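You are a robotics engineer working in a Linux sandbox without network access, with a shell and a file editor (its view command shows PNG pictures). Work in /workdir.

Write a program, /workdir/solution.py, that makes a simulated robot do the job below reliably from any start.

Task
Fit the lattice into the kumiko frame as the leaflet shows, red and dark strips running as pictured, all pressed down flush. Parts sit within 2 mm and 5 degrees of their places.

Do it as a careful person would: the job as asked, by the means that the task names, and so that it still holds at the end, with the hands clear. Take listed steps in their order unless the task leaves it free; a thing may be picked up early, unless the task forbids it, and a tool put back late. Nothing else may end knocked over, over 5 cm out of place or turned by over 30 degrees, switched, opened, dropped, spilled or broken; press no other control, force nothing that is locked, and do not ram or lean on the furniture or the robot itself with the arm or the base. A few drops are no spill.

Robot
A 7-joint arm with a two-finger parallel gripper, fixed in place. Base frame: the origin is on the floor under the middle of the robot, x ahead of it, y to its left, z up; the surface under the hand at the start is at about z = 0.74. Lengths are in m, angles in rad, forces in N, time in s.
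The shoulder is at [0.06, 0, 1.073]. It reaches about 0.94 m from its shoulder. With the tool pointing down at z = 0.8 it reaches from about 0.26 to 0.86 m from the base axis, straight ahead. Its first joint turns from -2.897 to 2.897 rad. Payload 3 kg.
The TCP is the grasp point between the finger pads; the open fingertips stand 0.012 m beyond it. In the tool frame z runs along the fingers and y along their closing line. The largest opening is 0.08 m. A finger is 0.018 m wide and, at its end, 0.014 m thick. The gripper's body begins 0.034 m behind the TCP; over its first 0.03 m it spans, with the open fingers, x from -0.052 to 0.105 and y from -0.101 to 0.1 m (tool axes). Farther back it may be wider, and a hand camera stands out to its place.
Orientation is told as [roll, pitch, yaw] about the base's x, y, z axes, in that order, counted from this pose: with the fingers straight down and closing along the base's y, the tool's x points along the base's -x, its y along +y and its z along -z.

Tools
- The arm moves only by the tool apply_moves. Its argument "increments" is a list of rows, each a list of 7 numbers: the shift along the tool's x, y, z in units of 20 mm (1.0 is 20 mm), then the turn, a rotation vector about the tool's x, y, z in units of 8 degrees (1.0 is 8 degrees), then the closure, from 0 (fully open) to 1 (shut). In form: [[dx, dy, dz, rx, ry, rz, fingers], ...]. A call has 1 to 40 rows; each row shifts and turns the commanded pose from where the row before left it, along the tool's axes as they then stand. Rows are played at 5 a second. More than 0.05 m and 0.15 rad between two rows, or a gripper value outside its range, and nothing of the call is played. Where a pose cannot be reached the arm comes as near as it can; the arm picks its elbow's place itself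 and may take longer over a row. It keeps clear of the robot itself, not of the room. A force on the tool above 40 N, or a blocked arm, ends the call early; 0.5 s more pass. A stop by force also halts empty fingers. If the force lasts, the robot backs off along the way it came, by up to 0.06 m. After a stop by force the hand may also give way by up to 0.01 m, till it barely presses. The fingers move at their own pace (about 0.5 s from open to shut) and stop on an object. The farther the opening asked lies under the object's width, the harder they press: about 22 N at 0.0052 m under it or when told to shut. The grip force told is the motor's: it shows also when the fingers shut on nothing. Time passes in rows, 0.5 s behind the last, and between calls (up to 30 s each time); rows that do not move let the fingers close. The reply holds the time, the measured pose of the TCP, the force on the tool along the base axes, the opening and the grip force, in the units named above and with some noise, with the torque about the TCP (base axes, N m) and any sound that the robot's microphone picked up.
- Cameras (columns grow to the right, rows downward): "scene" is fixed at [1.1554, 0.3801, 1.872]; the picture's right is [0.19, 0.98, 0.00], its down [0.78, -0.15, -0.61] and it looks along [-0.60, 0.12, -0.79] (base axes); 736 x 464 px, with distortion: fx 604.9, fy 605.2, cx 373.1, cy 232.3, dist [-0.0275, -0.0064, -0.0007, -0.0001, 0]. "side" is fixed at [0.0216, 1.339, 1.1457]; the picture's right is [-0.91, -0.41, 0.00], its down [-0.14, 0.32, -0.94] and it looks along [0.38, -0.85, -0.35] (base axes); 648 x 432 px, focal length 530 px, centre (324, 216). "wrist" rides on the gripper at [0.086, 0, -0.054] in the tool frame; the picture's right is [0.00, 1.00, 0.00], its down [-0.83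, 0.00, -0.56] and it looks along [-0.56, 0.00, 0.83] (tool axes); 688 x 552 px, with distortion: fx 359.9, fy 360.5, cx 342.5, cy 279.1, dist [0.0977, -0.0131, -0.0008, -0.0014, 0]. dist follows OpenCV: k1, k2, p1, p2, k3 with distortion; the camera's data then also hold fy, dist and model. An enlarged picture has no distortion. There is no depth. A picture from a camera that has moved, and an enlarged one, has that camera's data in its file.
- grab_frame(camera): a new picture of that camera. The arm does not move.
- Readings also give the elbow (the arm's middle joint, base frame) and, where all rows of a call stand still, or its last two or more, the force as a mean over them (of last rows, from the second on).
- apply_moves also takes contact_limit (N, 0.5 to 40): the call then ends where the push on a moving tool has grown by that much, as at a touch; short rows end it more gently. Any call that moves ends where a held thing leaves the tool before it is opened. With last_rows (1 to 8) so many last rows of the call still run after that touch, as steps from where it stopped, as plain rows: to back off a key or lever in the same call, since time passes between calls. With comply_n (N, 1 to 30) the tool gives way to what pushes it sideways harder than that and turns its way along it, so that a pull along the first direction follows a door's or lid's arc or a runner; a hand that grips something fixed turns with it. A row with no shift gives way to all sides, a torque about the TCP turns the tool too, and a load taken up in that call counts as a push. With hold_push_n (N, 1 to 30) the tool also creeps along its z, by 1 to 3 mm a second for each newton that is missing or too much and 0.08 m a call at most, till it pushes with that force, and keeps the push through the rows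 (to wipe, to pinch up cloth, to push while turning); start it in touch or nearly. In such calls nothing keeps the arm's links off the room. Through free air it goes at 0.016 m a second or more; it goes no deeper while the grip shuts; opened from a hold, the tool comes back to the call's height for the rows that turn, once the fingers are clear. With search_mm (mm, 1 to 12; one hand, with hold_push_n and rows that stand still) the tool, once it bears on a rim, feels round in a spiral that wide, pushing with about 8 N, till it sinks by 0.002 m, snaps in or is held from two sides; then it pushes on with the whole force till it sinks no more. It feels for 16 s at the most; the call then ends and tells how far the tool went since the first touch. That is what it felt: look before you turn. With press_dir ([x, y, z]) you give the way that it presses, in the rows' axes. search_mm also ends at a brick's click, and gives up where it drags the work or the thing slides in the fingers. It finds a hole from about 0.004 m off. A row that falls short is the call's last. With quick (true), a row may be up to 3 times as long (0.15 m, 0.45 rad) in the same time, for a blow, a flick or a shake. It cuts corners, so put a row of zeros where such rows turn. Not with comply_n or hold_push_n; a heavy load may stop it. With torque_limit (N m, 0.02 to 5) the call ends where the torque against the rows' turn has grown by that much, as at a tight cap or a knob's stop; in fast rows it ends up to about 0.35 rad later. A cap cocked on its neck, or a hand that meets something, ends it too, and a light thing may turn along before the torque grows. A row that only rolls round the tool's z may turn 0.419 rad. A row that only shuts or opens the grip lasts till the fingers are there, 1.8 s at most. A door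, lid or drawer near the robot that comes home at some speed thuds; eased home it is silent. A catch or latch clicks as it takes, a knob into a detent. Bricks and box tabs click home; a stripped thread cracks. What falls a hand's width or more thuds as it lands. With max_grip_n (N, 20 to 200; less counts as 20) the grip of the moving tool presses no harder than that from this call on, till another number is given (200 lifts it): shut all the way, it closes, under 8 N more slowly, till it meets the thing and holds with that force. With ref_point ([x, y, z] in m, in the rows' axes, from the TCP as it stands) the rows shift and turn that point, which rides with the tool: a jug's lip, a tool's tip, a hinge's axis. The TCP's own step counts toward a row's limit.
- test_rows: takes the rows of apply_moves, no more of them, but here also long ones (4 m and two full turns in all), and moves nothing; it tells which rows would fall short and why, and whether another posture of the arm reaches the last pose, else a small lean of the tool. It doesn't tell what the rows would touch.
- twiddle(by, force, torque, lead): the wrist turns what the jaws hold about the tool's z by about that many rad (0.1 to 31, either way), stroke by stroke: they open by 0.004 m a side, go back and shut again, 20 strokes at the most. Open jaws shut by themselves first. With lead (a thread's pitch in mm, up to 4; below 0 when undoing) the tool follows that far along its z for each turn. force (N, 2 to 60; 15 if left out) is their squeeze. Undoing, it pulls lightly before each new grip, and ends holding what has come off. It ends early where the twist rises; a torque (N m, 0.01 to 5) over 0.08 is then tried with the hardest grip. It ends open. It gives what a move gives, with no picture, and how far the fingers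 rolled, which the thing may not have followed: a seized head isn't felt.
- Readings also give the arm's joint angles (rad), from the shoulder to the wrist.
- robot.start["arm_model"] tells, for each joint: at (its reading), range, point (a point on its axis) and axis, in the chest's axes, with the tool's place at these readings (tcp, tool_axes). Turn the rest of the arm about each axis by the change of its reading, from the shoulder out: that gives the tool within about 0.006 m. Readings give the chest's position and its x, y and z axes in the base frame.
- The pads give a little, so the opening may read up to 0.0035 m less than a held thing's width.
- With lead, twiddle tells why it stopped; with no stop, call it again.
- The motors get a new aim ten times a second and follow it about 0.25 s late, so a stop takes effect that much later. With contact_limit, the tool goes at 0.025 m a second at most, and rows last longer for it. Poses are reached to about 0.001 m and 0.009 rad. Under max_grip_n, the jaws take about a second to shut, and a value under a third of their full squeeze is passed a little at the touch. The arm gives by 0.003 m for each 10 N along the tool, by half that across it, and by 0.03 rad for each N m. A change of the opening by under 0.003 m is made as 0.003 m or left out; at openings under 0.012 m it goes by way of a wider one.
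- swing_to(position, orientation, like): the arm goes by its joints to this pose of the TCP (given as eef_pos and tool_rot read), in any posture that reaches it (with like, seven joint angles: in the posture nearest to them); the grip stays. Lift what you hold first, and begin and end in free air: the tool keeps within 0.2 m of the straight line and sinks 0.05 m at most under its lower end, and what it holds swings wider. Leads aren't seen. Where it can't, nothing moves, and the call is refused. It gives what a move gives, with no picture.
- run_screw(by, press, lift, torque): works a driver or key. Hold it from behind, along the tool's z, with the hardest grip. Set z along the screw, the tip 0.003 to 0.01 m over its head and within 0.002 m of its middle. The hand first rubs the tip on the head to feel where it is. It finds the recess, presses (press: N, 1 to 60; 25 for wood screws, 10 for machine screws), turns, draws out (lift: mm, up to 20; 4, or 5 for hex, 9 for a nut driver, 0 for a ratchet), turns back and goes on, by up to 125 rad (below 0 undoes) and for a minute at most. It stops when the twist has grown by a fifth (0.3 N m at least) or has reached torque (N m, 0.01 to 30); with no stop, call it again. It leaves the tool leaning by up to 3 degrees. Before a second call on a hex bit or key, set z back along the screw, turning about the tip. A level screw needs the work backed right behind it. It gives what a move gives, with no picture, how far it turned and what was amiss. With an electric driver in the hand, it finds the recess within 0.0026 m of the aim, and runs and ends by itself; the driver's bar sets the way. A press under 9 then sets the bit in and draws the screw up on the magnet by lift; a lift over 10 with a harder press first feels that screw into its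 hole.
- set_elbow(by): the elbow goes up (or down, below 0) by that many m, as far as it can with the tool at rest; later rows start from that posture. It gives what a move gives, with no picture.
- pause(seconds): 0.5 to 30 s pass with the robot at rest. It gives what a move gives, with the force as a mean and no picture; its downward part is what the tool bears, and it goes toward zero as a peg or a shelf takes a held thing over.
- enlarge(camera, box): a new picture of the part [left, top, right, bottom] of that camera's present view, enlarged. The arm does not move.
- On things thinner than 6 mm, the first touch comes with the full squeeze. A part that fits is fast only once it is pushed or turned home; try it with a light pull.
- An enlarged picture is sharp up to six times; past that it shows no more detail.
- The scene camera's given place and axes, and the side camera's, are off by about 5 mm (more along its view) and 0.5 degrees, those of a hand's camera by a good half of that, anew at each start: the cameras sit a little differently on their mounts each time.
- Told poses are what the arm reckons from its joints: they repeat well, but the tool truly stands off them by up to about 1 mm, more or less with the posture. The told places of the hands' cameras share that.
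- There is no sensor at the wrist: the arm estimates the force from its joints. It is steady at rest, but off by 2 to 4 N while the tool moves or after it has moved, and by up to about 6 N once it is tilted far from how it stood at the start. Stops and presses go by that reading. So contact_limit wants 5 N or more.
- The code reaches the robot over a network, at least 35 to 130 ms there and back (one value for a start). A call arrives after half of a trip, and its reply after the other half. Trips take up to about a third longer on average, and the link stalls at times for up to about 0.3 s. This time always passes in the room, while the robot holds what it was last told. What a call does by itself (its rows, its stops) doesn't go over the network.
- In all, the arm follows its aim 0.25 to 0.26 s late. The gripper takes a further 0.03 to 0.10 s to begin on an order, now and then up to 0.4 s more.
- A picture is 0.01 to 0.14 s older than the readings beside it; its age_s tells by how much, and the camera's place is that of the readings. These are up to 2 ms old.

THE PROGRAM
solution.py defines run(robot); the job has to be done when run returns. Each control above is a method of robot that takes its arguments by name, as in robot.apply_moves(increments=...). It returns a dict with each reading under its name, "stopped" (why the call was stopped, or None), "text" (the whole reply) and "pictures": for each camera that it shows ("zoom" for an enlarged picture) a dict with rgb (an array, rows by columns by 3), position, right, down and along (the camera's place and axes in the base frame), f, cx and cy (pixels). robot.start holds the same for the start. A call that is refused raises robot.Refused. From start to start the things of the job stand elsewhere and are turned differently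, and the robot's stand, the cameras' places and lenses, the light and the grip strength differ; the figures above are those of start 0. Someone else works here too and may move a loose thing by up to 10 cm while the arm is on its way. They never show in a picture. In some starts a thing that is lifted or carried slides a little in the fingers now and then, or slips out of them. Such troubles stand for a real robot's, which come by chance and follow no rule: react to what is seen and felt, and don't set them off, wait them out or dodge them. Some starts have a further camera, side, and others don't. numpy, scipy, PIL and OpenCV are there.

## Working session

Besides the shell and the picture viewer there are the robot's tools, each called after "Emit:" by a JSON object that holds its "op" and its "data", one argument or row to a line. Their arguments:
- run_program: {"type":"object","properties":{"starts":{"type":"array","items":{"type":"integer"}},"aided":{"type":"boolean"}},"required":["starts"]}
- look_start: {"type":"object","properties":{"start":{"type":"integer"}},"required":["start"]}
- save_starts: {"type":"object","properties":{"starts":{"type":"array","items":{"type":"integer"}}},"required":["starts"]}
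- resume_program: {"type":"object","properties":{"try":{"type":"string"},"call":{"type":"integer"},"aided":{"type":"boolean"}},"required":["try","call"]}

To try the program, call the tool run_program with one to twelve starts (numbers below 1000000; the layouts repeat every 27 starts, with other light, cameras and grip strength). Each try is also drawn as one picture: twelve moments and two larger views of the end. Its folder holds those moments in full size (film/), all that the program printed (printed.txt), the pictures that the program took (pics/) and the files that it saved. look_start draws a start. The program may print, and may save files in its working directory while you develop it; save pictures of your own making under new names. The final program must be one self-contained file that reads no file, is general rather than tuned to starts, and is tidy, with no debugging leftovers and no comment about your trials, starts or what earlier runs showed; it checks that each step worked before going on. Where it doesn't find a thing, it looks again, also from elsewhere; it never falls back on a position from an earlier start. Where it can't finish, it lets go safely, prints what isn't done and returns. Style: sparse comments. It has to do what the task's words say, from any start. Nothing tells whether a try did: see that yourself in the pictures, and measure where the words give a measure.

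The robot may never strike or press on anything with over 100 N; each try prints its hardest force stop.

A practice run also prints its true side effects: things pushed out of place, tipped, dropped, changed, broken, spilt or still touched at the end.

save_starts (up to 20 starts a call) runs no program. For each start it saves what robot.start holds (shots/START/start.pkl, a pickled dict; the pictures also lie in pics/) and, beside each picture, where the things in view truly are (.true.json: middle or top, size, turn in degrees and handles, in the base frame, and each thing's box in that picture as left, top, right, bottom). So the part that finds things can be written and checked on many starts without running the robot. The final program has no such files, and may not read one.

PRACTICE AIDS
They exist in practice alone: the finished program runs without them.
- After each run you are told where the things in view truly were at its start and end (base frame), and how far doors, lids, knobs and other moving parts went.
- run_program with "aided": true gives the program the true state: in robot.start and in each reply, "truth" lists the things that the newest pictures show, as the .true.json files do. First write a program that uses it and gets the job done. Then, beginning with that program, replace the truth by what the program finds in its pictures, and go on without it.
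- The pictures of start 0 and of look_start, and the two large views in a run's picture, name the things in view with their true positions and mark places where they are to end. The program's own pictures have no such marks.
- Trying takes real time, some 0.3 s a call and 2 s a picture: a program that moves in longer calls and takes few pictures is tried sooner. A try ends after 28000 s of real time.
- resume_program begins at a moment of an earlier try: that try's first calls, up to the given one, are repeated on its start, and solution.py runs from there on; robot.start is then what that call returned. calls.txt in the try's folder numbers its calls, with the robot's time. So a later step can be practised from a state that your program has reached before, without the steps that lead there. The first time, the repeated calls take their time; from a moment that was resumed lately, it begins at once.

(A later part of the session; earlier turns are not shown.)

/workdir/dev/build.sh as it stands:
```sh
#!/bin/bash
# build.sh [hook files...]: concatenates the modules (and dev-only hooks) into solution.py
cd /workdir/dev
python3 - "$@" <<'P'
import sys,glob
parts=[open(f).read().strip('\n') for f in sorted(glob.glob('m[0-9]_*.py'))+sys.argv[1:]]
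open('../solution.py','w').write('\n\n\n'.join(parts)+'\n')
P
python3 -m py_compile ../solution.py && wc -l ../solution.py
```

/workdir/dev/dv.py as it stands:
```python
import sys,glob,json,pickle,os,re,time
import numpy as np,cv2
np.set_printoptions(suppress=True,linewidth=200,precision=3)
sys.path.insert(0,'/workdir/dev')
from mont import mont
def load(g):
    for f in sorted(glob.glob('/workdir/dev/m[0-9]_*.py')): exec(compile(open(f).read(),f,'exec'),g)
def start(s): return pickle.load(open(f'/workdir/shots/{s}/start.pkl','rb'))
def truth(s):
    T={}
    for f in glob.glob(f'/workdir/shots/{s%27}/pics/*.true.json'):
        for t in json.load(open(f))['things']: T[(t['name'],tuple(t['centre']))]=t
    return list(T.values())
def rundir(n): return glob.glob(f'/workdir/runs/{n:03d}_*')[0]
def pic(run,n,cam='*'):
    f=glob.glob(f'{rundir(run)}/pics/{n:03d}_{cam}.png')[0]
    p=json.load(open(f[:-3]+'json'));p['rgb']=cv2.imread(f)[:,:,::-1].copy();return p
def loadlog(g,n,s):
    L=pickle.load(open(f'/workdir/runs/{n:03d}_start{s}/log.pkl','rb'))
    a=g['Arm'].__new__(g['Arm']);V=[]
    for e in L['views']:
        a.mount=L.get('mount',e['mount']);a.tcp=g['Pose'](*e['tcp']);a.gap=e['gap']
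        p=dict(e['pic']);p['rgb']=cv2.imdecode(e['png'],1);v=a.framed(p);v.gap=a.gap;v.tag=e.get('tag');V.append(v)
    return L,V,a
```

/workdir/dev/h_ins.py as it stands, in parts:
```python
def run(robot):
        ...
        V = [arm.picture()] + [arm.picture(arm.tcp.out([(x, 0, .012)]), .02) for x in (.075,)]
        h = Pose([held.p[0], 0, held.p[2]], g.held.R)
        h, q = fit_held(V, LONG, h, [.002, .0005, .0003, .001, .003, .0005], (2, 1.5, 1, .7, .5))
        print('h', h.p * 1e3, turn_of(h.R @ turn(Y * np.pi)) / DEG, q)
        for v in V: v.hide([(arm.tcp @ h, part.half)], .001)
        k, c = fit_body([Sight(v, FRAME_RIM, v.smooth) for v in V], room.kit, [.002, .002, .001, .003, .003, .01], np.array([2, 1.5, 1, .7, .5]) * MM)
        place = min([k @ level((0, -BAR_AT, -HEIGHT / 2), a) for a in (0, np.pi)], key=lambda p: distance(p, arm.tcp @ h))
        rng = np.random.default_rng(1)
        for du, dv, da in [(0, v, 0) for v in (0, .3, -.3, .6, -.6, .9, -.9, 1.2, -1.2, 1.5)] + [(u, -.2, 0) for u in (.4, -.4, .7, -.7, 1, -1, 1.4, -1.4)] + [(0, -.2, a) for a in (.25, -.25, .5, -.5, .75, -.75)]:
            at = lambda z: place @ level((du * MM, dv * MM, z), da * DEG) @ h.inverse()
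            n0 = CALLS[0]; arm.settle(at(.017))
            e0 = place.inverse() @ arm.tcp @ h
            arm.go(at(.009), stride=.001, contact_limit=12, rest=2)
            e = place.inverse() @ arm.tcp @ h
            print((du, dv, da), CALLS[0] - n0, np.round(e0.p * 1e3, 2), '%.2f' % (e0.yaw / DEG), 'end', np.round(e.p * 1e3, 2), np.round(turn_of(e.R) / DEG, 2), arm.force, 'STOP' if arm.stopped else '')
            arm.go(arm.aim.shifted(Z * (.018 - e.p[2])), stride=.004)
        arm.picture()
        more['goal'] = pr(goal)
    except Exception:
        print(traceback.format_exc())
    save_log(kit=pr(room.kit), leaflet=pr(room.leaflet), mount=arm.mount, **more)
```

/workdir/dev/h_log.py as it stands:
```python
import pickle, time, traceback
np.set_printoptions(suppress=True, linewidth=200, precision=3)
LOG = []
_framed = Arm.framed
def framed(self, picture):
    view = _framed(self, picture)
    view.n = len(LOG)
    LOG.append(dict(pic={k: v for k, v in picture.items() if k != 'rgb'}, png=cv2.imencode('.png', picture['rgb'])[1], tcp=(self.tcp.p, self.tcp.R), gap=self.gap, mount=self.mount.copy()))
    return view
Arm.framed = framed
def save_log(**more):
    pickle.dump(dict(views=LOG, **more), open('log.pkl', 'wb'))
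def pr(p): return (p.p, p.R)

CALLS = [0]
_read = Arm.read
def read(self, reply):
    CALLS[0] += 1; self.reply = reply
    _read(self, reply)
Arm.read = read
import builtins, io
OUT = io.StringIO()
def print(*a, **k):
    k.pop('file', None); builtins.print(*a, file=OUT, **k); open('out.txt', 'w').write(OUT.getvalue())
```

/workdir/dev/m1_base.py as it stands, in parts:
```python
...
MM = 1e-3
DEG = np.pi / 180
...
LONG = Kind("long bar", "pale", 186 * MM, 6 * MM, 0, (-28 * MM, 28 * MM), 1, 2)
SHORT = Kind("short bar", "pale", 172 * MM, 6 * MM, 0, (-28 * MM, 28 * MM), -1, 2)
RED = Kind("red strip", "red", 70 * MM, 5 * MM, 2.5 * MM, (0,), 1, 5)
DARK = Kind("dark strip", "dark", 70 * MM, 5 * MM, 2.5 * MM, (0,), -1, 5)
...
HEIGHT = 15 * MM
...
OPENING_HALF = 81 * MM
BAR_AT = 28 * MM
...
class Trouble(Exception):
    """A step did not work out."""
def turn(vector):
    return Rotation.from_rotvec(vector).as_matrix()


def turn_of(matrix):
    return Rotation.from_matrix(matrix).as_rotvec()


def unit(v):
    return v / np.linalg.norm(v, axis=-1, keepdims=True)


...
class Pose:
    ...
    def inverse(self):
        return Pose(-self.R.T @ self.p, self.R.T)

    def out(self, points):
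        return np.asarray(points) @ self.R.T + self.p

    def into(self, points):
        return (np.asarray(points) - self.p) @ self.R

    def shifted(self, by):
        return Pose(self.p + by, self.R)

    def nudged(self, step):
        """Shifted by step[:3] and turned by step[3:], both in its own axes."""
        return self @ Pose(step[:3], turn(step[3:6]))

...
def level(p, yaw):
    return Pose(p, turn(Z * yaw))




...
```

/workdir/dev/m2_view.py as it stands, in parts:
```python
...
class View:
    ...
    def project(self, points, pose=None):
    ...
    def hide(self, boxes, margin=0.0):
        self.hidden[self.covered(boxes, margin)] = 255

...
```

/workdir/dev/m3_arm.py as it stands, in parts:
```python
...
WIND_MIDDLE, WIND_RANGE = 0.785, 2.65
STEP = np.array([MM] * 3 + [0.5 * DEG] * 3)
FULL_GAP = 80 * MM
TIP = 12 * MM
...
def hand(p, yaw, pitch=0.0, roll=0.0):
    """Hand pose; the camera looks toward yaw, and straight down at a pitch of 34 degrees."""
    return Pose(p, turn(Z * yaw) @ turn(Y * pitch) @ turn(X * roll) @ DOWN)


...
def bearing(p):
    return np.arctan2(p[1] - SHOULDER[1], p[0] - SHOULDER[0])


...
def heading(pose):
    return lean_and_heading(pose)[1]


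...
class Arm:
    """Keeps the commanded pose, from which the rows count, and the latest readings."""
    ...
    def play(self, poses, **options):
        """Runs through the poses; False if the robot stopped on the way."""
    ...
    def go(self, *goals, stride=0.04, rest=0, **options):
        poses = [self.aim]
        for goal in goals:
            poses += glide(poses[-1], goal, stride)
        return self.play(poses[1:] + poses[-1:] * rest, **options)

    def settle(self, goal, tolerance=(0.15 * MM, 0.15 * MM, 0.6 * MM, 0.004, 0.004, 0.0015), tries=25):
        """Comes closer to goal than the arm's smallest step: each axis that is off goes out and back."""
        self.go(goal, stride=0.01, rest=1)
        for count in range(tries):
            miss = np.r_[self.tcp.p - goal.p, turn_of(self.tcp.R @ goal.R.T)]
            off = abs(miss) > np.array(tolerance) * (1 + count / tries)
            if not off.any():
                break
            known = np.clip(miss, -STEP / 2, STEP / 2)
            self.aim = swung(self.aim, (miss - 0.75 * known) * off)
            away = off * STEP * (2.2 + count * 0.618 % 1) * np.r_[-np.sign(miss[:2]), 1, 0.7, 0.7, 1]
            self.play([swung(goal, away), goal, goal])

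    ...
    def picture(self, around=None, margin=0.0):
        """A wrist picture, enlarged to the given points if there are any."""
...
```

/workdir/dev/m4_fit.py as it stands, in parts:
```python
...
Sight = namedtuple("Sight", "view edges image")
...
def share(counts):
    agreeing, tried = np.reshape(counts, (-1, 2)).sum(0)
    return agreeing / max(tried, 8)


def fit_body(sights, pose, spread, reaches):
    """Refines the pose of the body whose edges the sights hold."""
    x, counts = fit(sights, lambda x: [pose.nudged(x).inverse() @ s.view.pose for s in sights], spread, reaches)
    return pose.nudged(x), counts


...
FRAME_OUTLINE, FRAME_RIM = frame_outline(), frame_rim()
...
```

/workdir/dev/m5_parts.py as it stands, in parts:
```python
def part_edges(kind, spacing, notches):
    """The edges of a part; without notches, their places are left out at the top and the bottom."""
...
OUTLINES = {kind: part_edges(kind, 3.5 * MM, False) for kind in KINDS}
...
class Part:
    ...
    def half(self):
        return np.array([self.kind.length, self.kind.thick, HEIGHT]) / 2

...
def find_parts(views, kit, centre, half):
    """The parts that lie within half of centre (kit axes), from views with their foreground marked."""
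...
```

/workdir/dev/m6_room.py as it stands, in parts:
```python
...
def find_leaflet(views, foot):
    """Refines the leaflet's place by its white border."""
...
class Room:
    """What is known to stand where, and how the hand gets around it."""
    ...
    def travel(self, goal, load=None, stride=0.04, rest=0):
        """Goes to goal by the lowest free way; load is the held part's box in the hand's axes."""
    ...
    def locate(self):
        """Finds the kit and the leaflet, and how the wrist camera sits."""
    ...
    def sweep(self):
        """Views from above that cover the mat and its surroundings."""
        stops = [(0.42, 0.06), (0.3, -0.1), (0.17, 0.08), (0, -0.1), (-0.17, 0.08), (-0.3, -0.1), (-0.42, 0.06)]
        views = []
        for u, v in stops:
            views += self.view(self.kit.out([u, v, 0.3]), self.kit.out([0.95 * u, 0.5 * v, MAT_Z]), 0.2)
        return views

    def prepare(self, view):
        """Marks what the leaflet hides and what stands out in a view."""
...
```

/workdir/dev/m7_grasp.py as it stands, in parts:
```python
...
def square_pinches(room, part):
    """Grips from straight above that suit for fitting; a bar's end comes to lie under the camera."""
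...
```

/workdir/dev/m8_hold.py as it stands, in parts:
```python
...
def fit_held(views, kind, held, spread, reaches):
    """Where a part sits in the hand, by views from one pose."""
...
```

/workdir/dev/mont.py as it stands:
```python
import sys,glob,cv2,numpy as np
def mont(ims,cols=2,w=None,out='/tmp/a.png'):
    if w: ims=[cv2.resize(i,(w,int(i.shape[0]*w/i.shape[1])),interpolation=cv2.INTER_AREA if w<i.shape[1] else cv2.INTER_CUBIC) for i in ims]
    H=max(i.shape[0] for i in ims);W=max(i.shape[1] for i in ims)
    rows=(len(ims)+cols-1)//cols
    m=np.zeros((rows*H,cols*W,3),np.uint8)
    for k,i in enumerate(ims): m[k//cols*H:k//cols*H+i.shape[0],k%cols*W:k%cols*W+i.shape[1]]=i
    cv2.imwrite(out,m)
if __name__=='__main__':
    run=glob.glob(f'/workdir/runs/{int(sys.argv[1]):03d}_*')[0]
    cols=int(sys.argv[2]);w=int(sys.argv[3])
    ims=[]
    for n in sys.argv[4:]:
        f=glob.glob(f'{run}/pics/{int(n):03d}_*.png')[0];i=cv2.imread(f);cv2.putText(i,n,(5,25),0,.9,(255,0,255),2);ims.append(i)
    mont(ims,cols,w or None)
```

```bash
cd /workdir/dev; cat ../runs/013_start19/out.txt
```

```text
held [-18.   0.  11.] [   0.    -179.831    0.   ]
None [0. 0. 0.]
gap 0.0055
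h [-18.578  -0.834  11.23 ] [ 0.001  0.204 -0.005] 0.8271028037383178
(0, 0, 0) 13 [ 0.15 -0.04 16.73] -0.07 end [ 0.16 -0.12  9.23] [ 0.23  0.03 -0.07] [1.5 0.9 1.6] 
(0, 0.3, 0) 4 [ 0.13  0.38 17.  ] -0.07 end [-0.04  0.11  8.93] [-0.11  0.03 -0.07] [1.7 1.2 1.2] 
(0, -0.3, 0) 5 [ 0.05 -0.51 16.53] -0.07 end [0.06 0.01 8.53] [-0.11  0.03 -0.07] [1.3 1.1 0.6] 
(0, 0.6, 0) 4 [-0.17  0.59 16.9 ] -0.07 end [0.06 0.11 9.03] [-0.11  0.03 -0.07] [1.9 1.  0.4] 
(0, -0.6, 0) 3 [ 0.05 -0.51 17.13] -0.07 end [-0.24 -0.19  8.93] [-0.11  0.03 -0.07] [2.2 0.4 0.3] 
(0, 0.9, 0) 11 [ 0.05  0.79 17.03] -0.07 end [-0.06 -0.    9.49] [-0.17  0.14 -0.07] [ 3.3 -0.3  1.3] 
(0, -0.9, 0) 3 [-0.15 -0.91 17.13] -0.07 end [ 0.16 -0.89  9.03] [-0.11  0.03 -0.07] [2.1 1.  0. ] 
(0, 1.2, 0) 3 [-0.15  1.09 17.13] -0.07 end [-0.22  0.99 14.6 ] [-0.17  0.43 -0.07] [2.7 1.2 0.5] STOP
(0, -1.2, 0) 6 [ 0.15 -1.24 16.73] -0.01 end [ 0.06 -0.73  8.63] [ 0.12  0.03 -0.01] [0.9 1.4 0.9] 
(0, 1.5, 0) 2 [-0.04  1.43 16.63] -0.01 end [-0.3   1.24 14.44] [ 0.12  0.31 -0.07] [0.8 0.6 1.5] STOP
(0.4, -0.2, 0) 18 [ 0.26 -0.18 16.65] 0.05 end [0.07 0.14 8.35] [-0.17 -0.03  0.05] [ 1.   0.4 -0.6] 
(-0.4, -0.2, 0) 6 [-0.44 -0.18 16.95] 0.05 end [-0.03 -0.07  8.95] [-0.17 -0.03  0.05] [1.3 0.9 0.5] 
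(0.7, -0.2, 0) 7 [ 0.57 -0.08 16.65] 0.05 end [ 0.37 -0.37  8.55] [-0.17 -0.03  0.05] [1.2 1.5 1.5] 
(-0.7, -0.2, 0) 3 [-0.84 -0.08 16.85] 0.05 end [-0.8  -0.29  9.94] [-0.17  0.31 -0.01] [0.8 2.3 3.8] 
(1, -0.2, 0) 5 [ 1.16 -0.2  17.55] -0.01 end [0.77 0.21 9.15] [-0.17 -0.03 -0.01] [ 3.  -0.6  1.8] 
(-1, -0.2, 0) 10 [-1.14 -0.4  16.75] -0.01 end [-1.08 -0.37  9.96] [-0.17  0.26  0.05] [2.2 1.6 3. ] 
(1.4, -0.2, 0) 5 [ 1.25 -0.2  17.03] -0.01 end [ 0.99 -0.29  9.19] [-0.11 -0.14 -0.07] [ 0.1 -1.   2.1] 
(-1.4, -0.2, 0) 3 [-1.54 -0.1  17.25] -0.01 end [-1.38 -0.46  9.56] [-0.17  0.26  0.05] [1.5 1.9 2.2] 
(0, -0.2, 0.25) 10 [-0.04 -0.28 16.53] 0.33 end [-0.36 -0.29  9.19] [-0.05  0.14  0.22] [0.8 1.3 1.4] 
(0, -0.2, -0.25) 3 [-0.05 -0.23 17.03] -0.18 end [-0.59  0.18  9.16] [-0.05  0.26 -0.18] [1.9 0.2 1.3] 
(0, -0.2, 0.5) 3 [ 0.06 -0.23 16.83] 0.45 end [ 0.1  -0.48  9.82] [-0.05  0.37  0.56] [0.5 1.6 3.6] 
(0, -0.2, -0.5) 6 [ 0.12 -0.17 16.29] -0.58 end [-0.27 -0.36  8.99] [-0.11  0.14 -0.58] [ 2.  -0.5  0.9] 
(0, -0.2, 0.75) 9 [ 0.06 -0.18 17.03] 0.79 end [ 0.15 -0.57  9.29] [0.12 0.14 0.79] [1.5 1.3 1.1] 
(0, -0.2, -0.75) 6 [ 0.14 -0.11 17.43] -0.75 end [0.14 0.23 9.53] [ 0.01  0.03 -0.98] [1.4 2.9 0.4] 
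```

```bash
cd /workdir/dev; python3 - <<'E'
s=open('h_ins.py').read()
s=s.replace("""            print((du, dv, da), CALLS""","""            v = arm.picture(); h2, q = fit_held([v], LONG, h, [.002, .0005, .004, .001, .05, .0005], (3, 2, 1.5, 1, .7, .5)); d = h.inverse() @ h2
            print('   slid', np.round(d.p * 1e3, 2), '%.2f q %.2f' % (turn_of(d.R)[1] / DEG, q), arm.reply['wrist_torque'])
            print((du, dv, da), CALLS""")
s=s.replace("[(0, v, 0) for v in (0, .3, -.3, .6, -.6, .9, -.9, 1.2, -1.2, 1.5)] + [(u, -.2, 0) for u in (.4, -.4, .7, -.7, 1, -1, 1.4, -1.4)] + [(0, -.2, a) for a in (.25, -.25, .5, -.5, .75, -.75)]","[(0,0,0),(0,.6,0),(0,-.6,0),(.5,0,0),(-.5,0,0),(0,0,.3),(0,0,-.3),(.9,0,0),(-.9,0,0),(0,0,.6),(0,0,-.6),(1.4,0,0)]")
open('h_ins.py','w').write(s)
E
./build.sh h_log.py h_ins.py
```

```text
1135 ../solution.py
```

Emit:
{"op": "run_program", "data": {
  "starts": [19],
  "aided": true
}}

```text
start 19: the program ran to its end; ended at 211 s after 169 calls; force stops 0; side effects: kumiko long is still touched; picture: runs/014_start19/film.png
truly, at the start (base frame, m): long lattice bar middle [0.802, 0.037, 0.756], turned 78.0 degrees; short lattice bar middle [0.666, -0.303, 0.756], turned -16.0 degrees; long lattice bar middle [0.745, 0.14, 0.756], turned -91.0 degrees; short lattice bar middle [0.739, -0.446, 0.756], turned 74.0 degrees; red padauk strip middle [0.69, 0.075, 0.756], turned -86.0 degrees; dark walnut strip middle [0.557, -0.365, 0.756], turned 5.0 degrees; red padauk strip middle [0.666, 0.219, 0.756], turned 52.0 degrees; dark walnut strip middle [0.523, -0.427, 0.756], turned 65.0 degrees; red padauk strip middle [0.615, 0.229, 0.756], turned -101.0 degrees; dark walnut strip middle [0.533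, -0.163, 0.756], turned -92.0 degrees; red padauk strip middle [0.564, 0.05, 0.756], turned -169.0 degrees; dark walnut strip middle [0.666, -0.5, 0.756], turned -43.0 degrees; red padauk strip middle [0.632, 0.148, 0.756], turned 159.0 degrees; dark walnut strip middle [0.644, -0.392, 0.756], turned 163.0 degrees; oak kumiko frame middle [0.665, -0.115, 0.758], turned -90.0 degrees; kumiko kit board middle [0.675, -0.115, 0.748], turned -90.0 degrees
truly, at the end (base frame, m): long lattice bar middle [0.802, 0.037, 0.756], turned 78.0 degrees; short lattice bar middle [0.666, -0.303, 0.756], turned -16.0 degrees; long lattice bar middle [0.637, -0.114, 0.776], turned -90.0 degrees; short lattice bar middle [0.739, -0.446, 0.756], turned 74.0 degrees; red padauk strip middle [0.69, 0.075, 0.756], turned -86.0 degrees; dark walnut strip middle [0.557, -0.365, 0.756], turned 5.0 degrees; red padauk strip middle [0.666, 0.219, 0.756], turned 52.0 degrees; dark walnut strip middle [0.523, -0.427, 0.756], turned 65.0 degrees; red padauk strip middle [0.615, 0.229, 0.756], turned -101.0 degrees; dark walnut strip middle [0.533, -0.163, 0.756], turned -92.0 degrees; red padauk strip middle [0.564, 0.05, 0.756], turned -169.0 degrees; dark walnut strip middle [0.666, -0.5, 0.756], turned -43.0 degrees; red padauk strip middle [0.632, 0.148, 0.756], turned 159.0 degrees; dark walnut strip middle [0.644, -0.392, 0.756], turned 163.0 degrees; oak kumiko frame middle [0.665, -0.115, 0.758], turned -90.0 degrees; kumiko kit board middle [0.675, -0.115, 0.748], turned -90.0 degrees
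```

```bash
cd /workdir/dev; cat ../runs/014_start19/out.txt; cat > /tmp/v.py <<'E'
import sys; sys.path.insert(0,'/workdir/dev')
from dv import *
load(globals())
L,V,a=loadlog(globals(),14,19)
mont([v.rgb[60:,270:440,::-1] for v in V[-13:-1]],6,230)
E
rm -f /tmp/a.png; python3 /tmp/v.py
```

```text
held [-18.   0.  11.] [  0.    179.935   0.   ]
None [ 0. -0.  0.]
gap 0.0055
h [-19.566  -0.773  11.518] [-0.004  0.014 -0.007] 0.8436018957345972
   slid [ 0.08  0.13 -0.37] -0.45 q 0.91 [-0.28, 0.01, 0.03]
(0, 0, 0) 10 [ 0.06 -0.   16.8 ] 0.01 end [-0.03  0.31  8.9 ] [-0.1   0.18  0.01] [0.7 1.3 1.4] 
   slid [ 0.12  0.07 -0.29] -0.66 q 0.96 [0.1, 0.11, 0.03]
(0, 0.6, 0) 4 [-0.04  0.7  16.6 ] 0.01 end [0.27 0.61 8.6 ] [-0.1   0.18  0.01] [2.  0.  0.6] 
   slid [ 0.08  0.12 -0.18] -0.47 q 0.91 [-0.14, 0.01, 0.01]
(0, -0.6, 0) 4 [ 0.06 -0.6  16.7 ] 0.01 end [-0.03  0.21  8.6 ] [-0.1   0.18  0.01] [0.6 0.3 0.5] 
   slid [-0.02  0.34 -0.36] -0.54 q 0.97 [-0.21, 0.08, -0.04]
(0.5, 0, 0) 6 [ 0.46  0.1  16.7 ] 0.01 end [0.47 0.31 9.1 ] [-0.1   0.18  0.01] [1.6 1.2 1. ] 
   slid [-0.06  0.28  0.75] 0.45 q 0.85 [-0.15, 0.11, 0.04]
(-0.5, 0, 0) 4 [-0.64  0.1  16.8 ] 0.01 end [-0.61  0.21  9.96] [-0.1   0.58  0.01] [0.8 0.3 2.5] 
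   slid [0.   0.5  0.71] 0.69 q 0.86 [-0.29, 0.08, 0.04]
(0, 0, 0.3) 15 [-0.12  0.2  17.02] 0.29 end [-0.26  0.    9.94] [-0.1   0.35  0.29] [0.9 1.2 1.8] 
   slid [-0.04 -0.18  0.5 ] 0.82 q 0.87 [-0.21, 0.05, 0.01]
(0, 0, -0.3) 12 [-0.06  0.06 17.37] -0.28 end [-0.19  0.09  9.79] [ 0.19  0.47 -0.22] [1.5 1.7 2.3] 
   slid [0.21 0.44 0.33] 0.88 q 0.93 [0.06, 0.05, 0.05]
(0.9, 0, 0) 7 [ 0.91  0.13 17.27] 0.06 end [ 0.82 -0.06  8.97] [-0.04 -0.05  0.06] [ 1.  -0.8 -0.4] 
   slid [0.28 0.21 0.81] 1.00 q 0.91 [-0.21, 0.2, 0.08]
(-0.9, 0, 0) 3 [-0.99  0.03 16.67] 0.06 end [-1.04 -0.05  9.78] [-0.1   0.24  0.12] [2.1 1.9 3.2] 
   slid [0.04 0.63 0.02] 1.38 q 0.83 [-0.19, 0.12, -0.06]
(0, 0, 0.6) 17 [-0.03  0.12 17.57] 0.64 end [-0.03 -0.19 10.5 ] [-0.04  0.18  0.58] [1.1 1.9 3.2] 
   slid [0.03 0.   0.31] 1.55 q 0.87 [-0.21, 0.32, -0.05]
(0, 0, -0.6) 9 [-0.   -0.06 17.67] -0.62 end [-0.33  0.13 10.11] [ 0.07  0.12 -0.62] [2.7 1.3 2.4] 
   slid [0.05 0.18 0.13] 1.77 q 0.86 [-0.17, 0.2, 0.05]
(1.4, 0, 0) 17 [ 1.3   0.07 17.18] -0.11 end [ 0.94 -0.02  9.81] [-0.04 -0.16 -0.11] [ 1.7 -1.5  1.5] 
```

View /tmp/a.png

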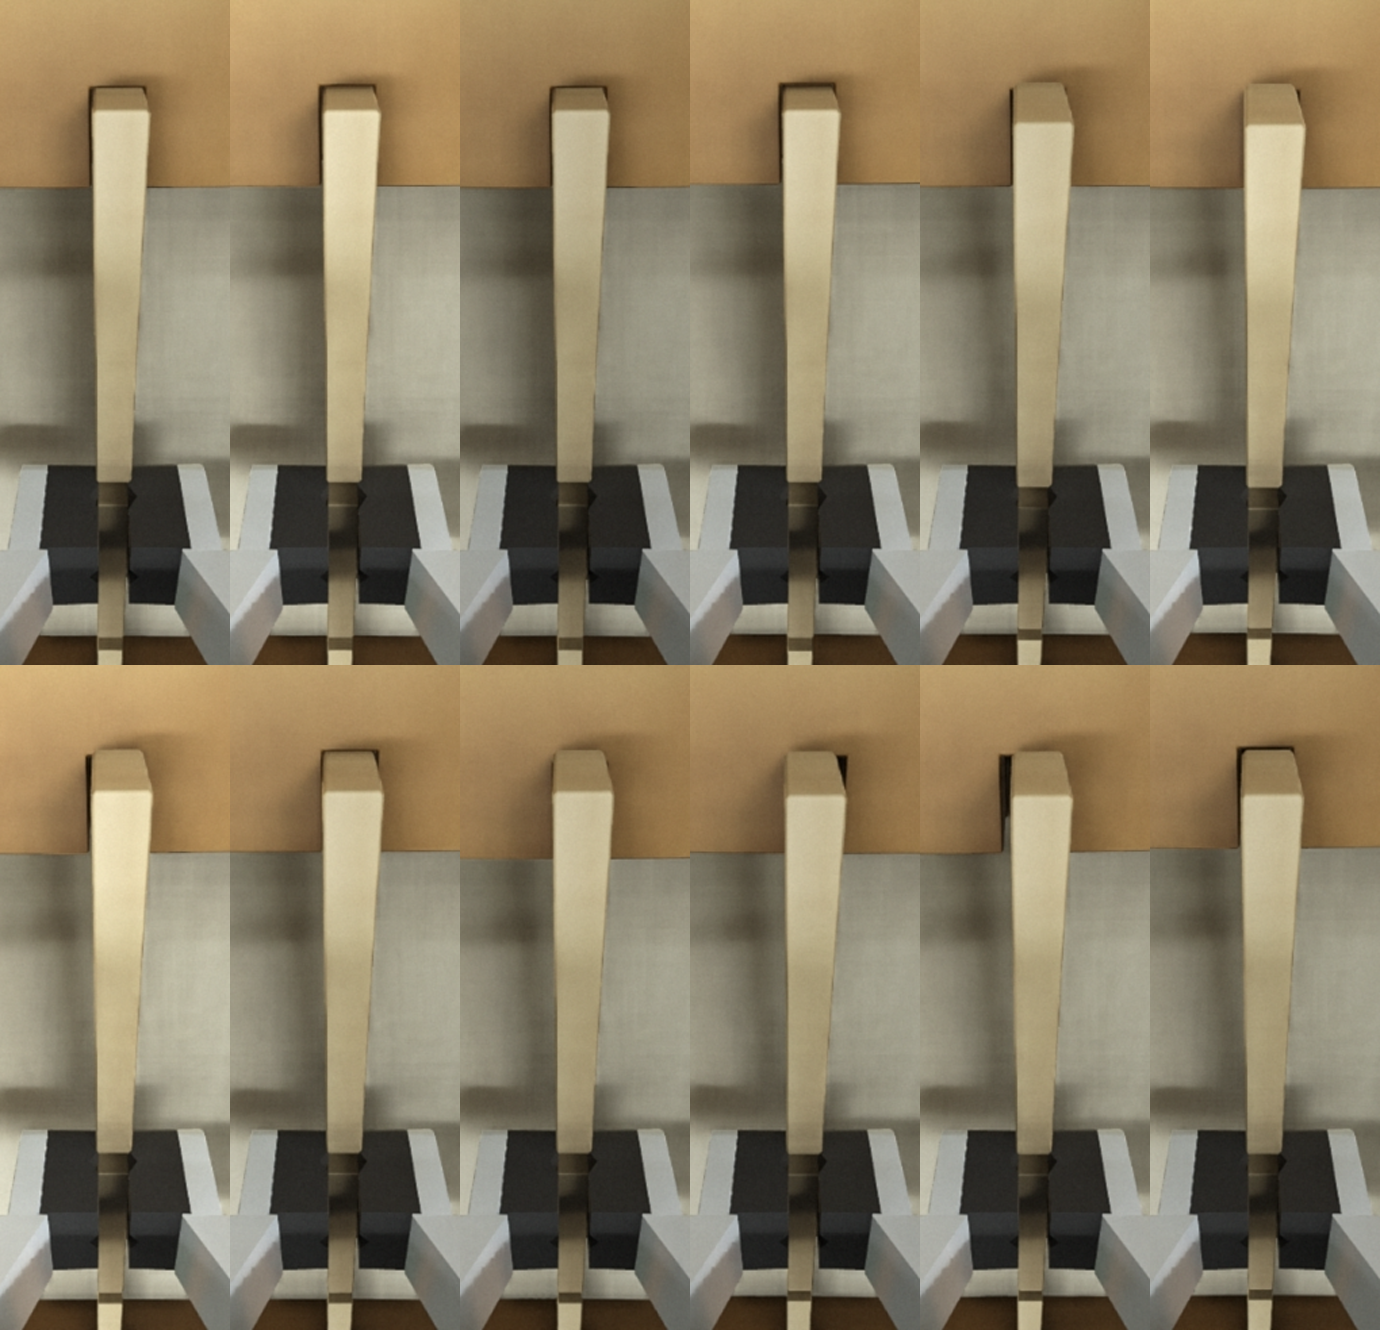

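```bash
cd /workdir/dev
rm m8_hold.py; cat > m8_hold.py <<'E'
def picked(edges, keep):
    edges = copy.copy(edges)
    edges.at, edges.step, edges.faces = edges.at[keep], edges.step[keep], edges.faces[keep]
    return edges


def held_edges(kind, held):
    """The lengthwise and the other edges of a held part that the fingers leave in view."""
    edges = part_edges(kind, 0.8 * MM, True)
    at, way = held.out(edges.at), abs(unit(edges.step))
    ahead, on_top = at[:, 0] > 0.014, edges.at[:, 2] > HEIGHT / 2 - 1e-6
    in_gap = on_top & (abs(edges.at[:, 1]) < 1.6 * MM)
    sides = (way[:, 0] > 0.9) & ahead & on_top & (np.arange(len(at)) % 3 == 0)
    ends = (way[:, 1] > 0.5) & (ahead | in_gap) | (way[:, 2] > 0.9) & ahead & (abs(edges.at[:, 0]) > 0.02)
    return picked(edges, sides), picked(edges, ends)


def fit_held(views, part):
    """Where a part that rests level sits in the hand, and how well that fits the views."""
    tcp = views[0].tcp
    bare = [copy.copy(view) for view in views]
    for view in bare:
        view.hidden = 0 * view.hidden
    spread = [0.002, 0.001, 0.0001, 0.002, 0.002, 0.001]
    found = []
    for along, aside in itertools.product((0, -2.5, 2.5, -5, 5, -7.5, 7.5, -10, 10), (0, -0.7, 0.7)):
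        guess = part.pose.nudged(np.r_[along * MM, aside * MM, 0, 0, 0, 0])
        sights = [Sight(view, edges, view.smooth) for view in bare for edges in held_edges(part.kind, guess)]
        pose, counts = fit_body(sights, tcp @ guess, spread, np.array([1.6, 1, 0.7, 0.5]) * MM)
        found.append((share(counts[::2]) * share(counts[1::2]), tcp.inverse() @ pose))
        if len(found) % 3 == 0 and max(quality for quality, _ in found) > 0.6:
            break
    quality, pose = max(found, key=lambda option: option[0])
    return Part(part.kind, pose, quality)


def fit_frame(views, kit):
    sights = [Sight(view, FRAME_RIM, view.smooth) for view in views]
    kit, counts = fit_body(sights, kit, [0.002, 0.002, 0.001, 0.003, 0.003, 0.01], np.array([2.5, 1.8, 1, 0.7, 0.5]) * MM)
    return kit, share(counts)
E
cat > m9_job.py <<'E'
def places():
    """The lattice in kit axes, in the order of the leaflet."""
    z, cell = -HEIGHT / 2, (OPENING_HALF + BAR_AT + LONG.thick / 2) / 2
    found = [Part(LONG, level((0, at, z), 0)) for at in (-BAR_AT, BAR_AT)]
    found += [Part(SHORT, level((at, 0, z), 90 * DEG)) for at in (-BAR_AT, BAR_AT)]
    for kind, slant in ((RED, 45 * DEG), (DARK, -45 * DEG)):
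        for u, v in ((0, 0), (1, 1), (-1, 1), (-1, -1), (1, -1)):
            found.append(Part(kind, level((u * cell, v * cell, z), slant * (1 if u == v else -1))))
    return found


HALF_TURN = level((0, 0, 0), np.pi)


def backed(pose, by):
    return pose @ Pose(-by * Z)


class Job:
    def __init__(self, robot):
        self.arm = Arm(robot)
        self.room = Room(self.arm)
        self.held = None

    def survey(self):
        room = self.room
        views = room.locate() + room.sweep()
        room.leaflet = find_leaflet(views, room.leaflet)
        room.loose = find_parts([room.prepare(view) for view in views], room.kit, np.zeros(3), (0.56, 0.32))

    def inspect(self, part):
        """Looks at a part from close by, and notes what lies around it."""
        room, centre = self.room, part.pose.p
        along = turn(Z * part.pose.yaw)
        height = 0.13 if part.kind.point else 0.19
        views = []
        for x, y in ((-0.02, -0.06), (0.05, 0), (-0.02, 0.06)):
            views += room.view(centre + along @ (x, y, height), centre, 0.45)
        local = room.kit.into(centre)
        found = find_parts([room.prepare(view) for view in views], room.kit, local, (0.13, 0.13))
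        near = [p for p in found if p.kind is part.kind and np.linalg.norm(p.pose.p - centre) < 0.03]
        if not near:
            raise Trouble(f"the {part.kind.name} is not where it was")
        fresh = min(near, key=lambda p: np.linalg.norm(p.pose.p - centre))
        part.pose, part.quality = fresh.pose, fresh.quality

    def take(self, part, grip):
        arm, room = self.arm, self.room
        arm.opening = grip.gap
        room.travel(backed(grip.pose, 0.025), rest=1)
        view = arm.picture()
        _, counts = fit_body([Sight(view, OUTLINES[part.kind], view.smooth)], part.pose,
                             [0.001, 0.001, 0.0005, 0.03, 0.01, 0.01], np.array([1.5, 1, 0.8]) * MM)
        if share(counts) < 0.4:
            raise Trouble(f"the {part.kind.name} has moved")
        arm.settle(backed(grip.pose, 0.02), LOOSE)
        arm.go(grip.pose, stride=0.005, contact_limit=6)
        if np.linalg.norm(arm.tcp.p - grip.pose.p) > 2.5 * MM:
            raise Trouble("the fingers met something")
        arm.grip(0)
        arm.grip(0)
        if abs(arm.gap + 0.7 * MM - 2 * part.half[grip.across]) > 1.5 * MM:
            raise Trouble(f"the {part.kind.name} is not in the fingers")
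        slip = arm.tcp.into(grip.pose.p) * (1, 0, 1)
        self.held = Part(part.kind, grip.held.shifted(slip))
        room.loose.remove(part)
        if not arm.go(arm.aim.shifted(Z * 0.025), stride=0.008):
            raise Trouble(f"stopped while lifting: {arm.stopped}")

    def release(self):
        arm = self.arm
        arm.grip(min(arm.gap + 6 * MM, FULL_GAP))
        self.held = None
        arm.go(backed(arm.aim, 0.025), stride=0.008)

    def rest_on_rim(self, seat):
        """Rests the part just beside its seat, which levels it, and measures it and the frame there."""
        arm, room, held = self.arm, self.room, self.held
        aside = 4.5 * MM if held.kind.point else 8 * MM
        resting = room.kit @ seat @ Pose([0, aside, HEIGHT])
        goal = resting @ held.pose.inverse()
        room.travel(goal.shifted(Z * 0.012), held.box)
        arm.settle(goal.shifted(Z * 0.008), LOOSE)
        if arm.go(goal.shifted(-Z * 0.008), stride=0.002, contact_limit=9):
            raise Trouble("the part did not touch the frame")
        arm.play([arm.aim] * 2)
        views = [arm.picture()]
        body = arm.tcp @ held.pose
        views.append(arm.picture(arm.tcp.out(held.pose.p + X * held.half[0])[None], 0.018))
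        for view in views:
            view.hide([(body, held.half + (0.006, 0.001, 0.003))], 1.5 * MM)
        kit, quality = fit_frame(views, room.kit)
        local = kit.inverse() @ body
        body = kit @ level((*local.p[:2], HEIGHT / 2), local.yaw)
        self.held = fit_held(views, Part(held.kind, arm.tcp.inverse() @ body))
        self.note = (quality, self.held.quality, (self.held.pose.p - held.pose.p) * 1e3, arm.force)
        if quality < 0.5 or self.held.quality < 0.25:
            raise Trouble("the part or the frame is not seen clearly")
        return kit

    def insert(self, place):
        """Lowers the held part into its place as far as the fingers let it; True if it went in."""
        arm, room = self.arm, self.room
        seats = [place.pose, place.pose @ HALF_TURN]
        seat = min(seats, key=lambda s: self.awkward(room.kit @ s @ self.held.pose.inverse()))
        kit = self.rest_on_rim(seat)
        goal = kit @ seat @ self.held.pose.inverse()
        arm.go(arm.aim.shifted(Z * 4 * MM), stride=0.002)
        arm.settle(goal.shifted(Z * (HEIGHT + 2 * MM)))
        e0 = goal.inverse() @ arm.tcp
        arm.go(goal.shifted(-Z * 4 * MM), stride=0.0015, contact_limit=10)
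        e = goal.inverse() @ arm.tcp
        print(place.kind.name, self.note, 'hover', e0.p * 1e3, 'end', e.p * 1e3, turn_of(e.R) / DEG, arm.force, arm.reply.get('sounds'), CALLS)
        arm.picture()
        return True

    @staticmethod
    def awkward(pose):
        return abs(heading(pose) - bearing(pose.p) - WIND_MIDDLE)

    def press(self, place):
        """Presses on a place with the shut fingers; returns how far it stands proud."""
        arm, room = self.arm, self.room
        top = room.kit.out(place.pose.p * (1, 1, 0))
        pose = hand(top + Z * TIP, heading(arm.aim))
        arm.opening = 0
        arm.go(pose.shifted(Z * 0.02), rest=2)
        arm.go(pose.shifted(-Z * 0.008), stride=0.002, contact_limit=15)
        proud = arm.tcp.p[2] - pose.p[2]
        print('   press', round(proud * 1e3, 2), arm.force, arm.reply.get('sounds'))
        arm.go(pose.shifted(Z * 0.02))
        return proud
E
python3 - <<'E'
s=open('m3_arm.py').read()
s=s.replace("def settle(self, goal, tolerance=(0.15 * MM, 0.15 * MM, 0.6 * MM, 0.004, 0.004, 0.0015), tries=25):","def settle(self, goal, tolerance=TIGHT, tries=25):")
s=s.replace("np.array(tolerance) * (1","tolerance * (1")
s=s.replace("FULL_GAP = 80 * MM","TIGHT = STEP * (0.15, 0.15, 0.6, 0.45, 0.45, 0.17)\nLOOSE = STEP * 0.7\nFULL_GAP = 80 * MM")
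open('m3_arm.py','w').write(s)
s=open('m7_grasp.py').read()
print(s.count('offset'))
E
cat > h_run.py <<'E'
def run(robot):
    job = Job(robot); room, arm = job.room, job.arm
    try:
        job.survey()
        print(list(arm.reply))
        for place in places():
            part = next(p for p in room.loose if p.kind is place.kind and square_pinches(room, p))
            job.inspect(part)
            grip = min(square_pinches(room, part), key=lambda g: job.awkward(g.pose))
            job.take(part, grip)
            job.insert(place)
            job.release()
            job.press(place)
            room.fitted.append(Part(place.kind, room.kit @ place.pose))
        room.travel(hand(room.kit.p + Z * .13, heading(arm.aim), 20 * DEG)); arm.picture()
    except Exception:
        print(traceback.format_exc())
    save_log(kit=pr(room.kit), leaflet=pr(room.leaflet), mount=arm.mount)
E
./build.sh h_log.py h_run.py
```

```text
11
1269 ../solution.py
```

Emit:
{"op": "run_program", "data": {
  "starts": [19],
  "aided": true
}}

```text
start 19: the program ran to its end; ended at 84 s after 62 calls; force stops 0; side effects: none; picture: runs/015_start19/film.png
truly, at the start (base frame, m): long lattice bar middle [0.802, 0.037, 0.756], turned 78.0 degrees; short lattice bar middle [0.666, -0.303, 0.756], turned -16.0 degrees; long lattice bar middle [0.745, 0.14, 0.756], turned -91.0 degrees; short lattice bar middle [0.739, -0.446, 0.756], turned 74.0 degrees; red padauk strip middle [0.69, 0.075, 0.756], turned -86.0 degrees; dark walnut strip middle [0.557, -0.365, 0.756], turned 5.0 degrees; red padauk strip middle [0.666, 0.219, 0.756], turned 52.0 degrees; dark walnut strip middle [0.523, -0.427, 0.756], turned 65.0 degrees; red padauk strip middle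 [0.615, 0.229, 0.756], turned -101.0 degrees; dark walnut strip middle [0.533, -0.163, 0.756], turned -92.0 degrees; red padauk strip middle [0.564, 0.05, 0.756], turned -169.0 degrees; dark walnut strip middle [0.666, -0.5, 0.756], turned -43.0 degrees; red padauk strip middle [0.632, 0.148, 0.756], turned 159.0 degrees; dark walnut strip middle [0.644, -0.392, 0.756], turned 163.0 degrees; oak kumiko frame middle [0.665, -0.115, 0.758], turned -90.0 degrees; kumiko kit board middle [0.675, -0.115, 0.748], turned -90.0 degrees
truly, at the end (base frame, m): long lattice bar middle [0.802, 0.037, 0.756], turned 78.0 degrees; short lattice bar middle [0.666, -0.303, 0.756], turned -16.0 degrees; long lattice bar middle [0.641, -0.115, 0.77], turned -90.0 degrees; short lattice bar middle [0.739, -0.446, 0.756], turned 74.0 degrees; red padauk strip middle [0.69, 0.075, 0.756], turned -86.0 degrees; dark walnut strip middle [0.557, -0.365, 0.756], turned 5.0 degrees; red padauk strip middle [0.666, 0.219, 0.756], turned 52.0 degrees; dark walnut strip middle [0.523, -0.427, 0.756], turned 65.0 degrees; red padauk strip middle [0.615, 0.229, 0.756], turned -101.0 degrees; dark walnut strip middle [0.533, -0.163, 0.756], turned -92.0 degrees; red padauk strip middle [0.564, 0.05, 0.756], turned -169.0 degrees; dark walnut strip middle [0.666, -0.5, 0.756], turned -43.0 degrees; red padauk strip middle [0.632, 0.148, 0.756], turned 159.0 degrees; dark walnut strip middle [0.644, -0.392, 0.756], turned 163.0 degrees; oak kumiko frame middle [0.665, -0.115, 0.758], turned -90.0 degrees; kumiko kit board middle [0.675, -0.115, 0.748], turned -90.0 degrees
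```

```bash
cd /workdir/dev; cat ../runs/015_start19/out.txt
```

```text
['stopped', 'text', 'clock', 'eef_pos', 'tool_rot', 'force', 'wrist_torque', 'finger_gap', 'gripper_force', 'joint angles', 'elbow', "joints allow a turn about the tool's z of", 'chest position', 'chest axes', 'truth', 'pictures']
long bar (np.float64(0.9220183486238532), np.float64(0.7012987012987013), array([-0.618, -1.043, -0.487]), array([0.8, 1.4, 1.3])) hover [  0.227   0.044 -16.529] end [  0.123   0.045 -14.929] [-0.019  0.064 -0.048] [ 1.8 -0.5  1.2] None [38]
   press 6.34 [-0.4  1.3  2.8] None
Traceback (most recent call last):
  File "solution.py", line 1258, in run
    part = next(p for p in room.loose if p.kind is place.kind and square_pinches(room, p))
StopIteration
```

```bash
cd /workdir/dev; cat > /tmp/v.py <<'E'
import sys; sys.path.insert(0,'/workdir/dev')
from dv import *
load(globals())
L,V,a=loadlog(globals(),15,19)
mont([v.rgb[:,:,::-1] for v in V[-7:] if v is not V[-6]],3,460)
E
rm -f /tmp/a.png; python3 /tmp/v.py
```

```text
(no output)
```

View /tmp/a.png

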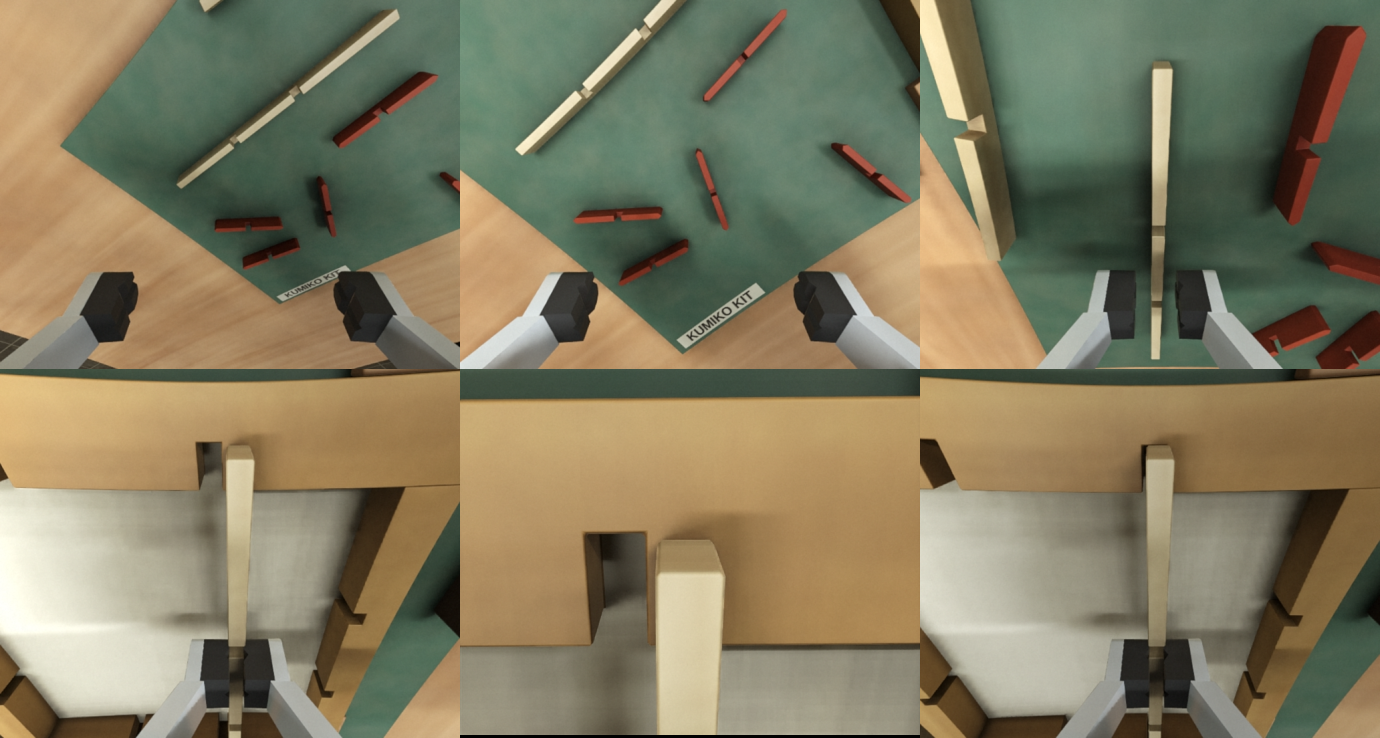

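```bash
cd /workdir/dev; cat > /tmp/v.py <<'E'
import sys; sys.path.insert(0,'/workdir/dev')
from dv import *
load(globals())
L,V,a=loadlog(globals(),15,19);kit0=Pose(*L['kit']);print(L['mount']*1e3)
ims=[]
for views in (V[-3:-1],V[-3:-2],V[-1:]):
    held=Part(LONG,Pose([-.0185,0,.0112],turn(Y*np.pi)));tcp=views[0].tcp;body=tcp@held.pose
    for view in views: view.hide([(body, held.half + (0.006, 0.001, 0.003))], 1.5 * MM)
    kit,q=fit_frame(views,kit0);local=kit.inverse()@body;body=kit@level((*local.p[:2],HEIGHT/2),local.yaw)
    h=fit_held(views,Part(LONG,tcp.inverse()@body));e=kit.inverse()@tcp@h.pose
    print((kit0.inverse()@kit).p*1e3,q,'held',h.pose.p*1e3,turn_of(h.pose.R@turn(Y*np.pi))/DEG,h.quality,'inkit',e.p*1e3,e.yaw/DEG, (tcp.inverse()@views[0].told).p*1e3)
    v=views[-1];im=v.rgb[:,:,::-1].copy()
    for P,c in [((tcp@h.pose).out(E.at),(255,0,0)) for E in held_edges(LONG,h.pose)]+[(kit.out(FRAME_RIM.at),(0,0,255))]:
        for u in v.project(P): cv2.circle(im,tuple(np.round(u*8).astype(int)),6,c,-1,cv2.LINE_AA,3)
    ims.append(im[100:400,200:500] if v is V[-2] else cv2.resize(im[80:230,270:420],None,fx=2,fy=2))
mont(ims,3,450)
E
rm -f /tmp/a.png; python3 /tmp/v.py
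```

```text
[-2.708 -2.9    4.233  2.742 -0.221  2.354]
[-0.475 -0.814 -0.105] 0.9220183486238532 held [-18.248  -1.051  11.154] [ 0.389 -0.13  -0.015] 0.6989010989010989 inkit [ -0.528 -34.279   7.49 ] 179.81366791745808 [ 86.608  -0.655 -54.227]
[-0.492 -0.795 -0.1  ] 0.9273743016759777 held [-18.241  -1.067  11.141] [ 0.395 -0.125 -0.019] 0.6004901960784313 inkit [ -0.502 -34.283   7.495] 179.82118320723848 [ 86.608  -0.655 -54.227]
[-0.284 -0.692  0.007] 0.9090909090909091 held [-18.028  -0.881  10.861] [ 0.351 -0.262 -0.011] 0.7352941176470588 inkit [  0.136 -28.25    7.573] -179.95173030432036 [ 86.819  -0.509 -54.253]
```

View /tmp/a.png

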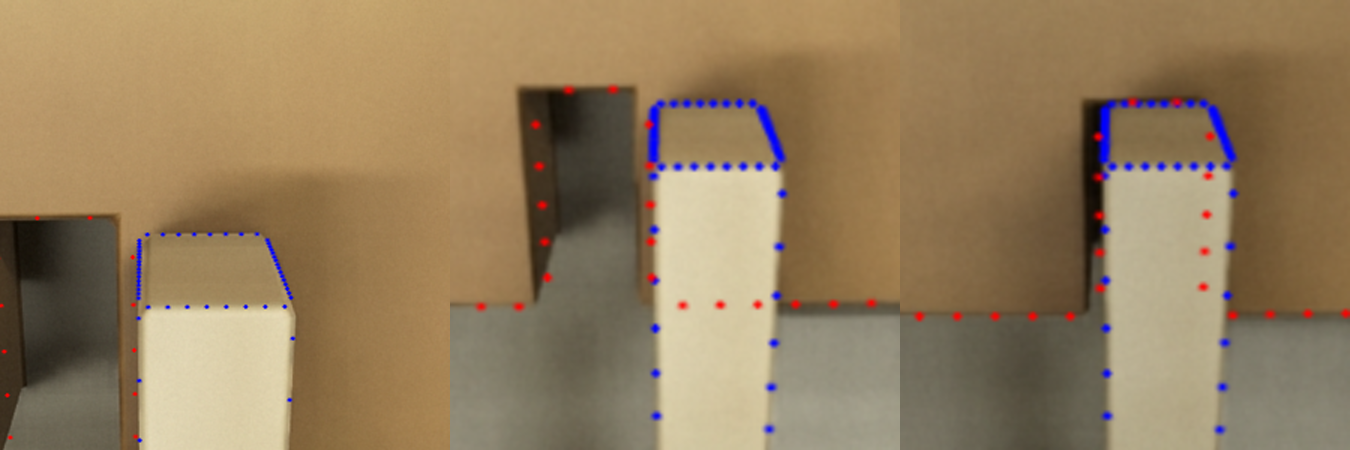

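```bash
cd /workdir/dev; cat >> /tmp/v.py <<'E'
v=V[-1];im=cv2.resize(v.rgb[:,:,::-1],None,fx=2,fy=2,interpolation=cv2.INTER_CUBIC)
for u in v.project(kit.out(FRAME_RIM.at)): cv2.circle(im,tuple(np.round((u*2+.5)*8).astype(int)),9,(255,0,0),-1,cv2.LINE_AA,3)
cv2.imwrite('/tmp/a.png',im)
print(turn_of(kit0.R.T@kit.R)*1e3)
E
rm -f /tmp/a.png; python3 /tmp/v.py | tail -1
```

```text
[ 6.315 -1.004  0.726]
```

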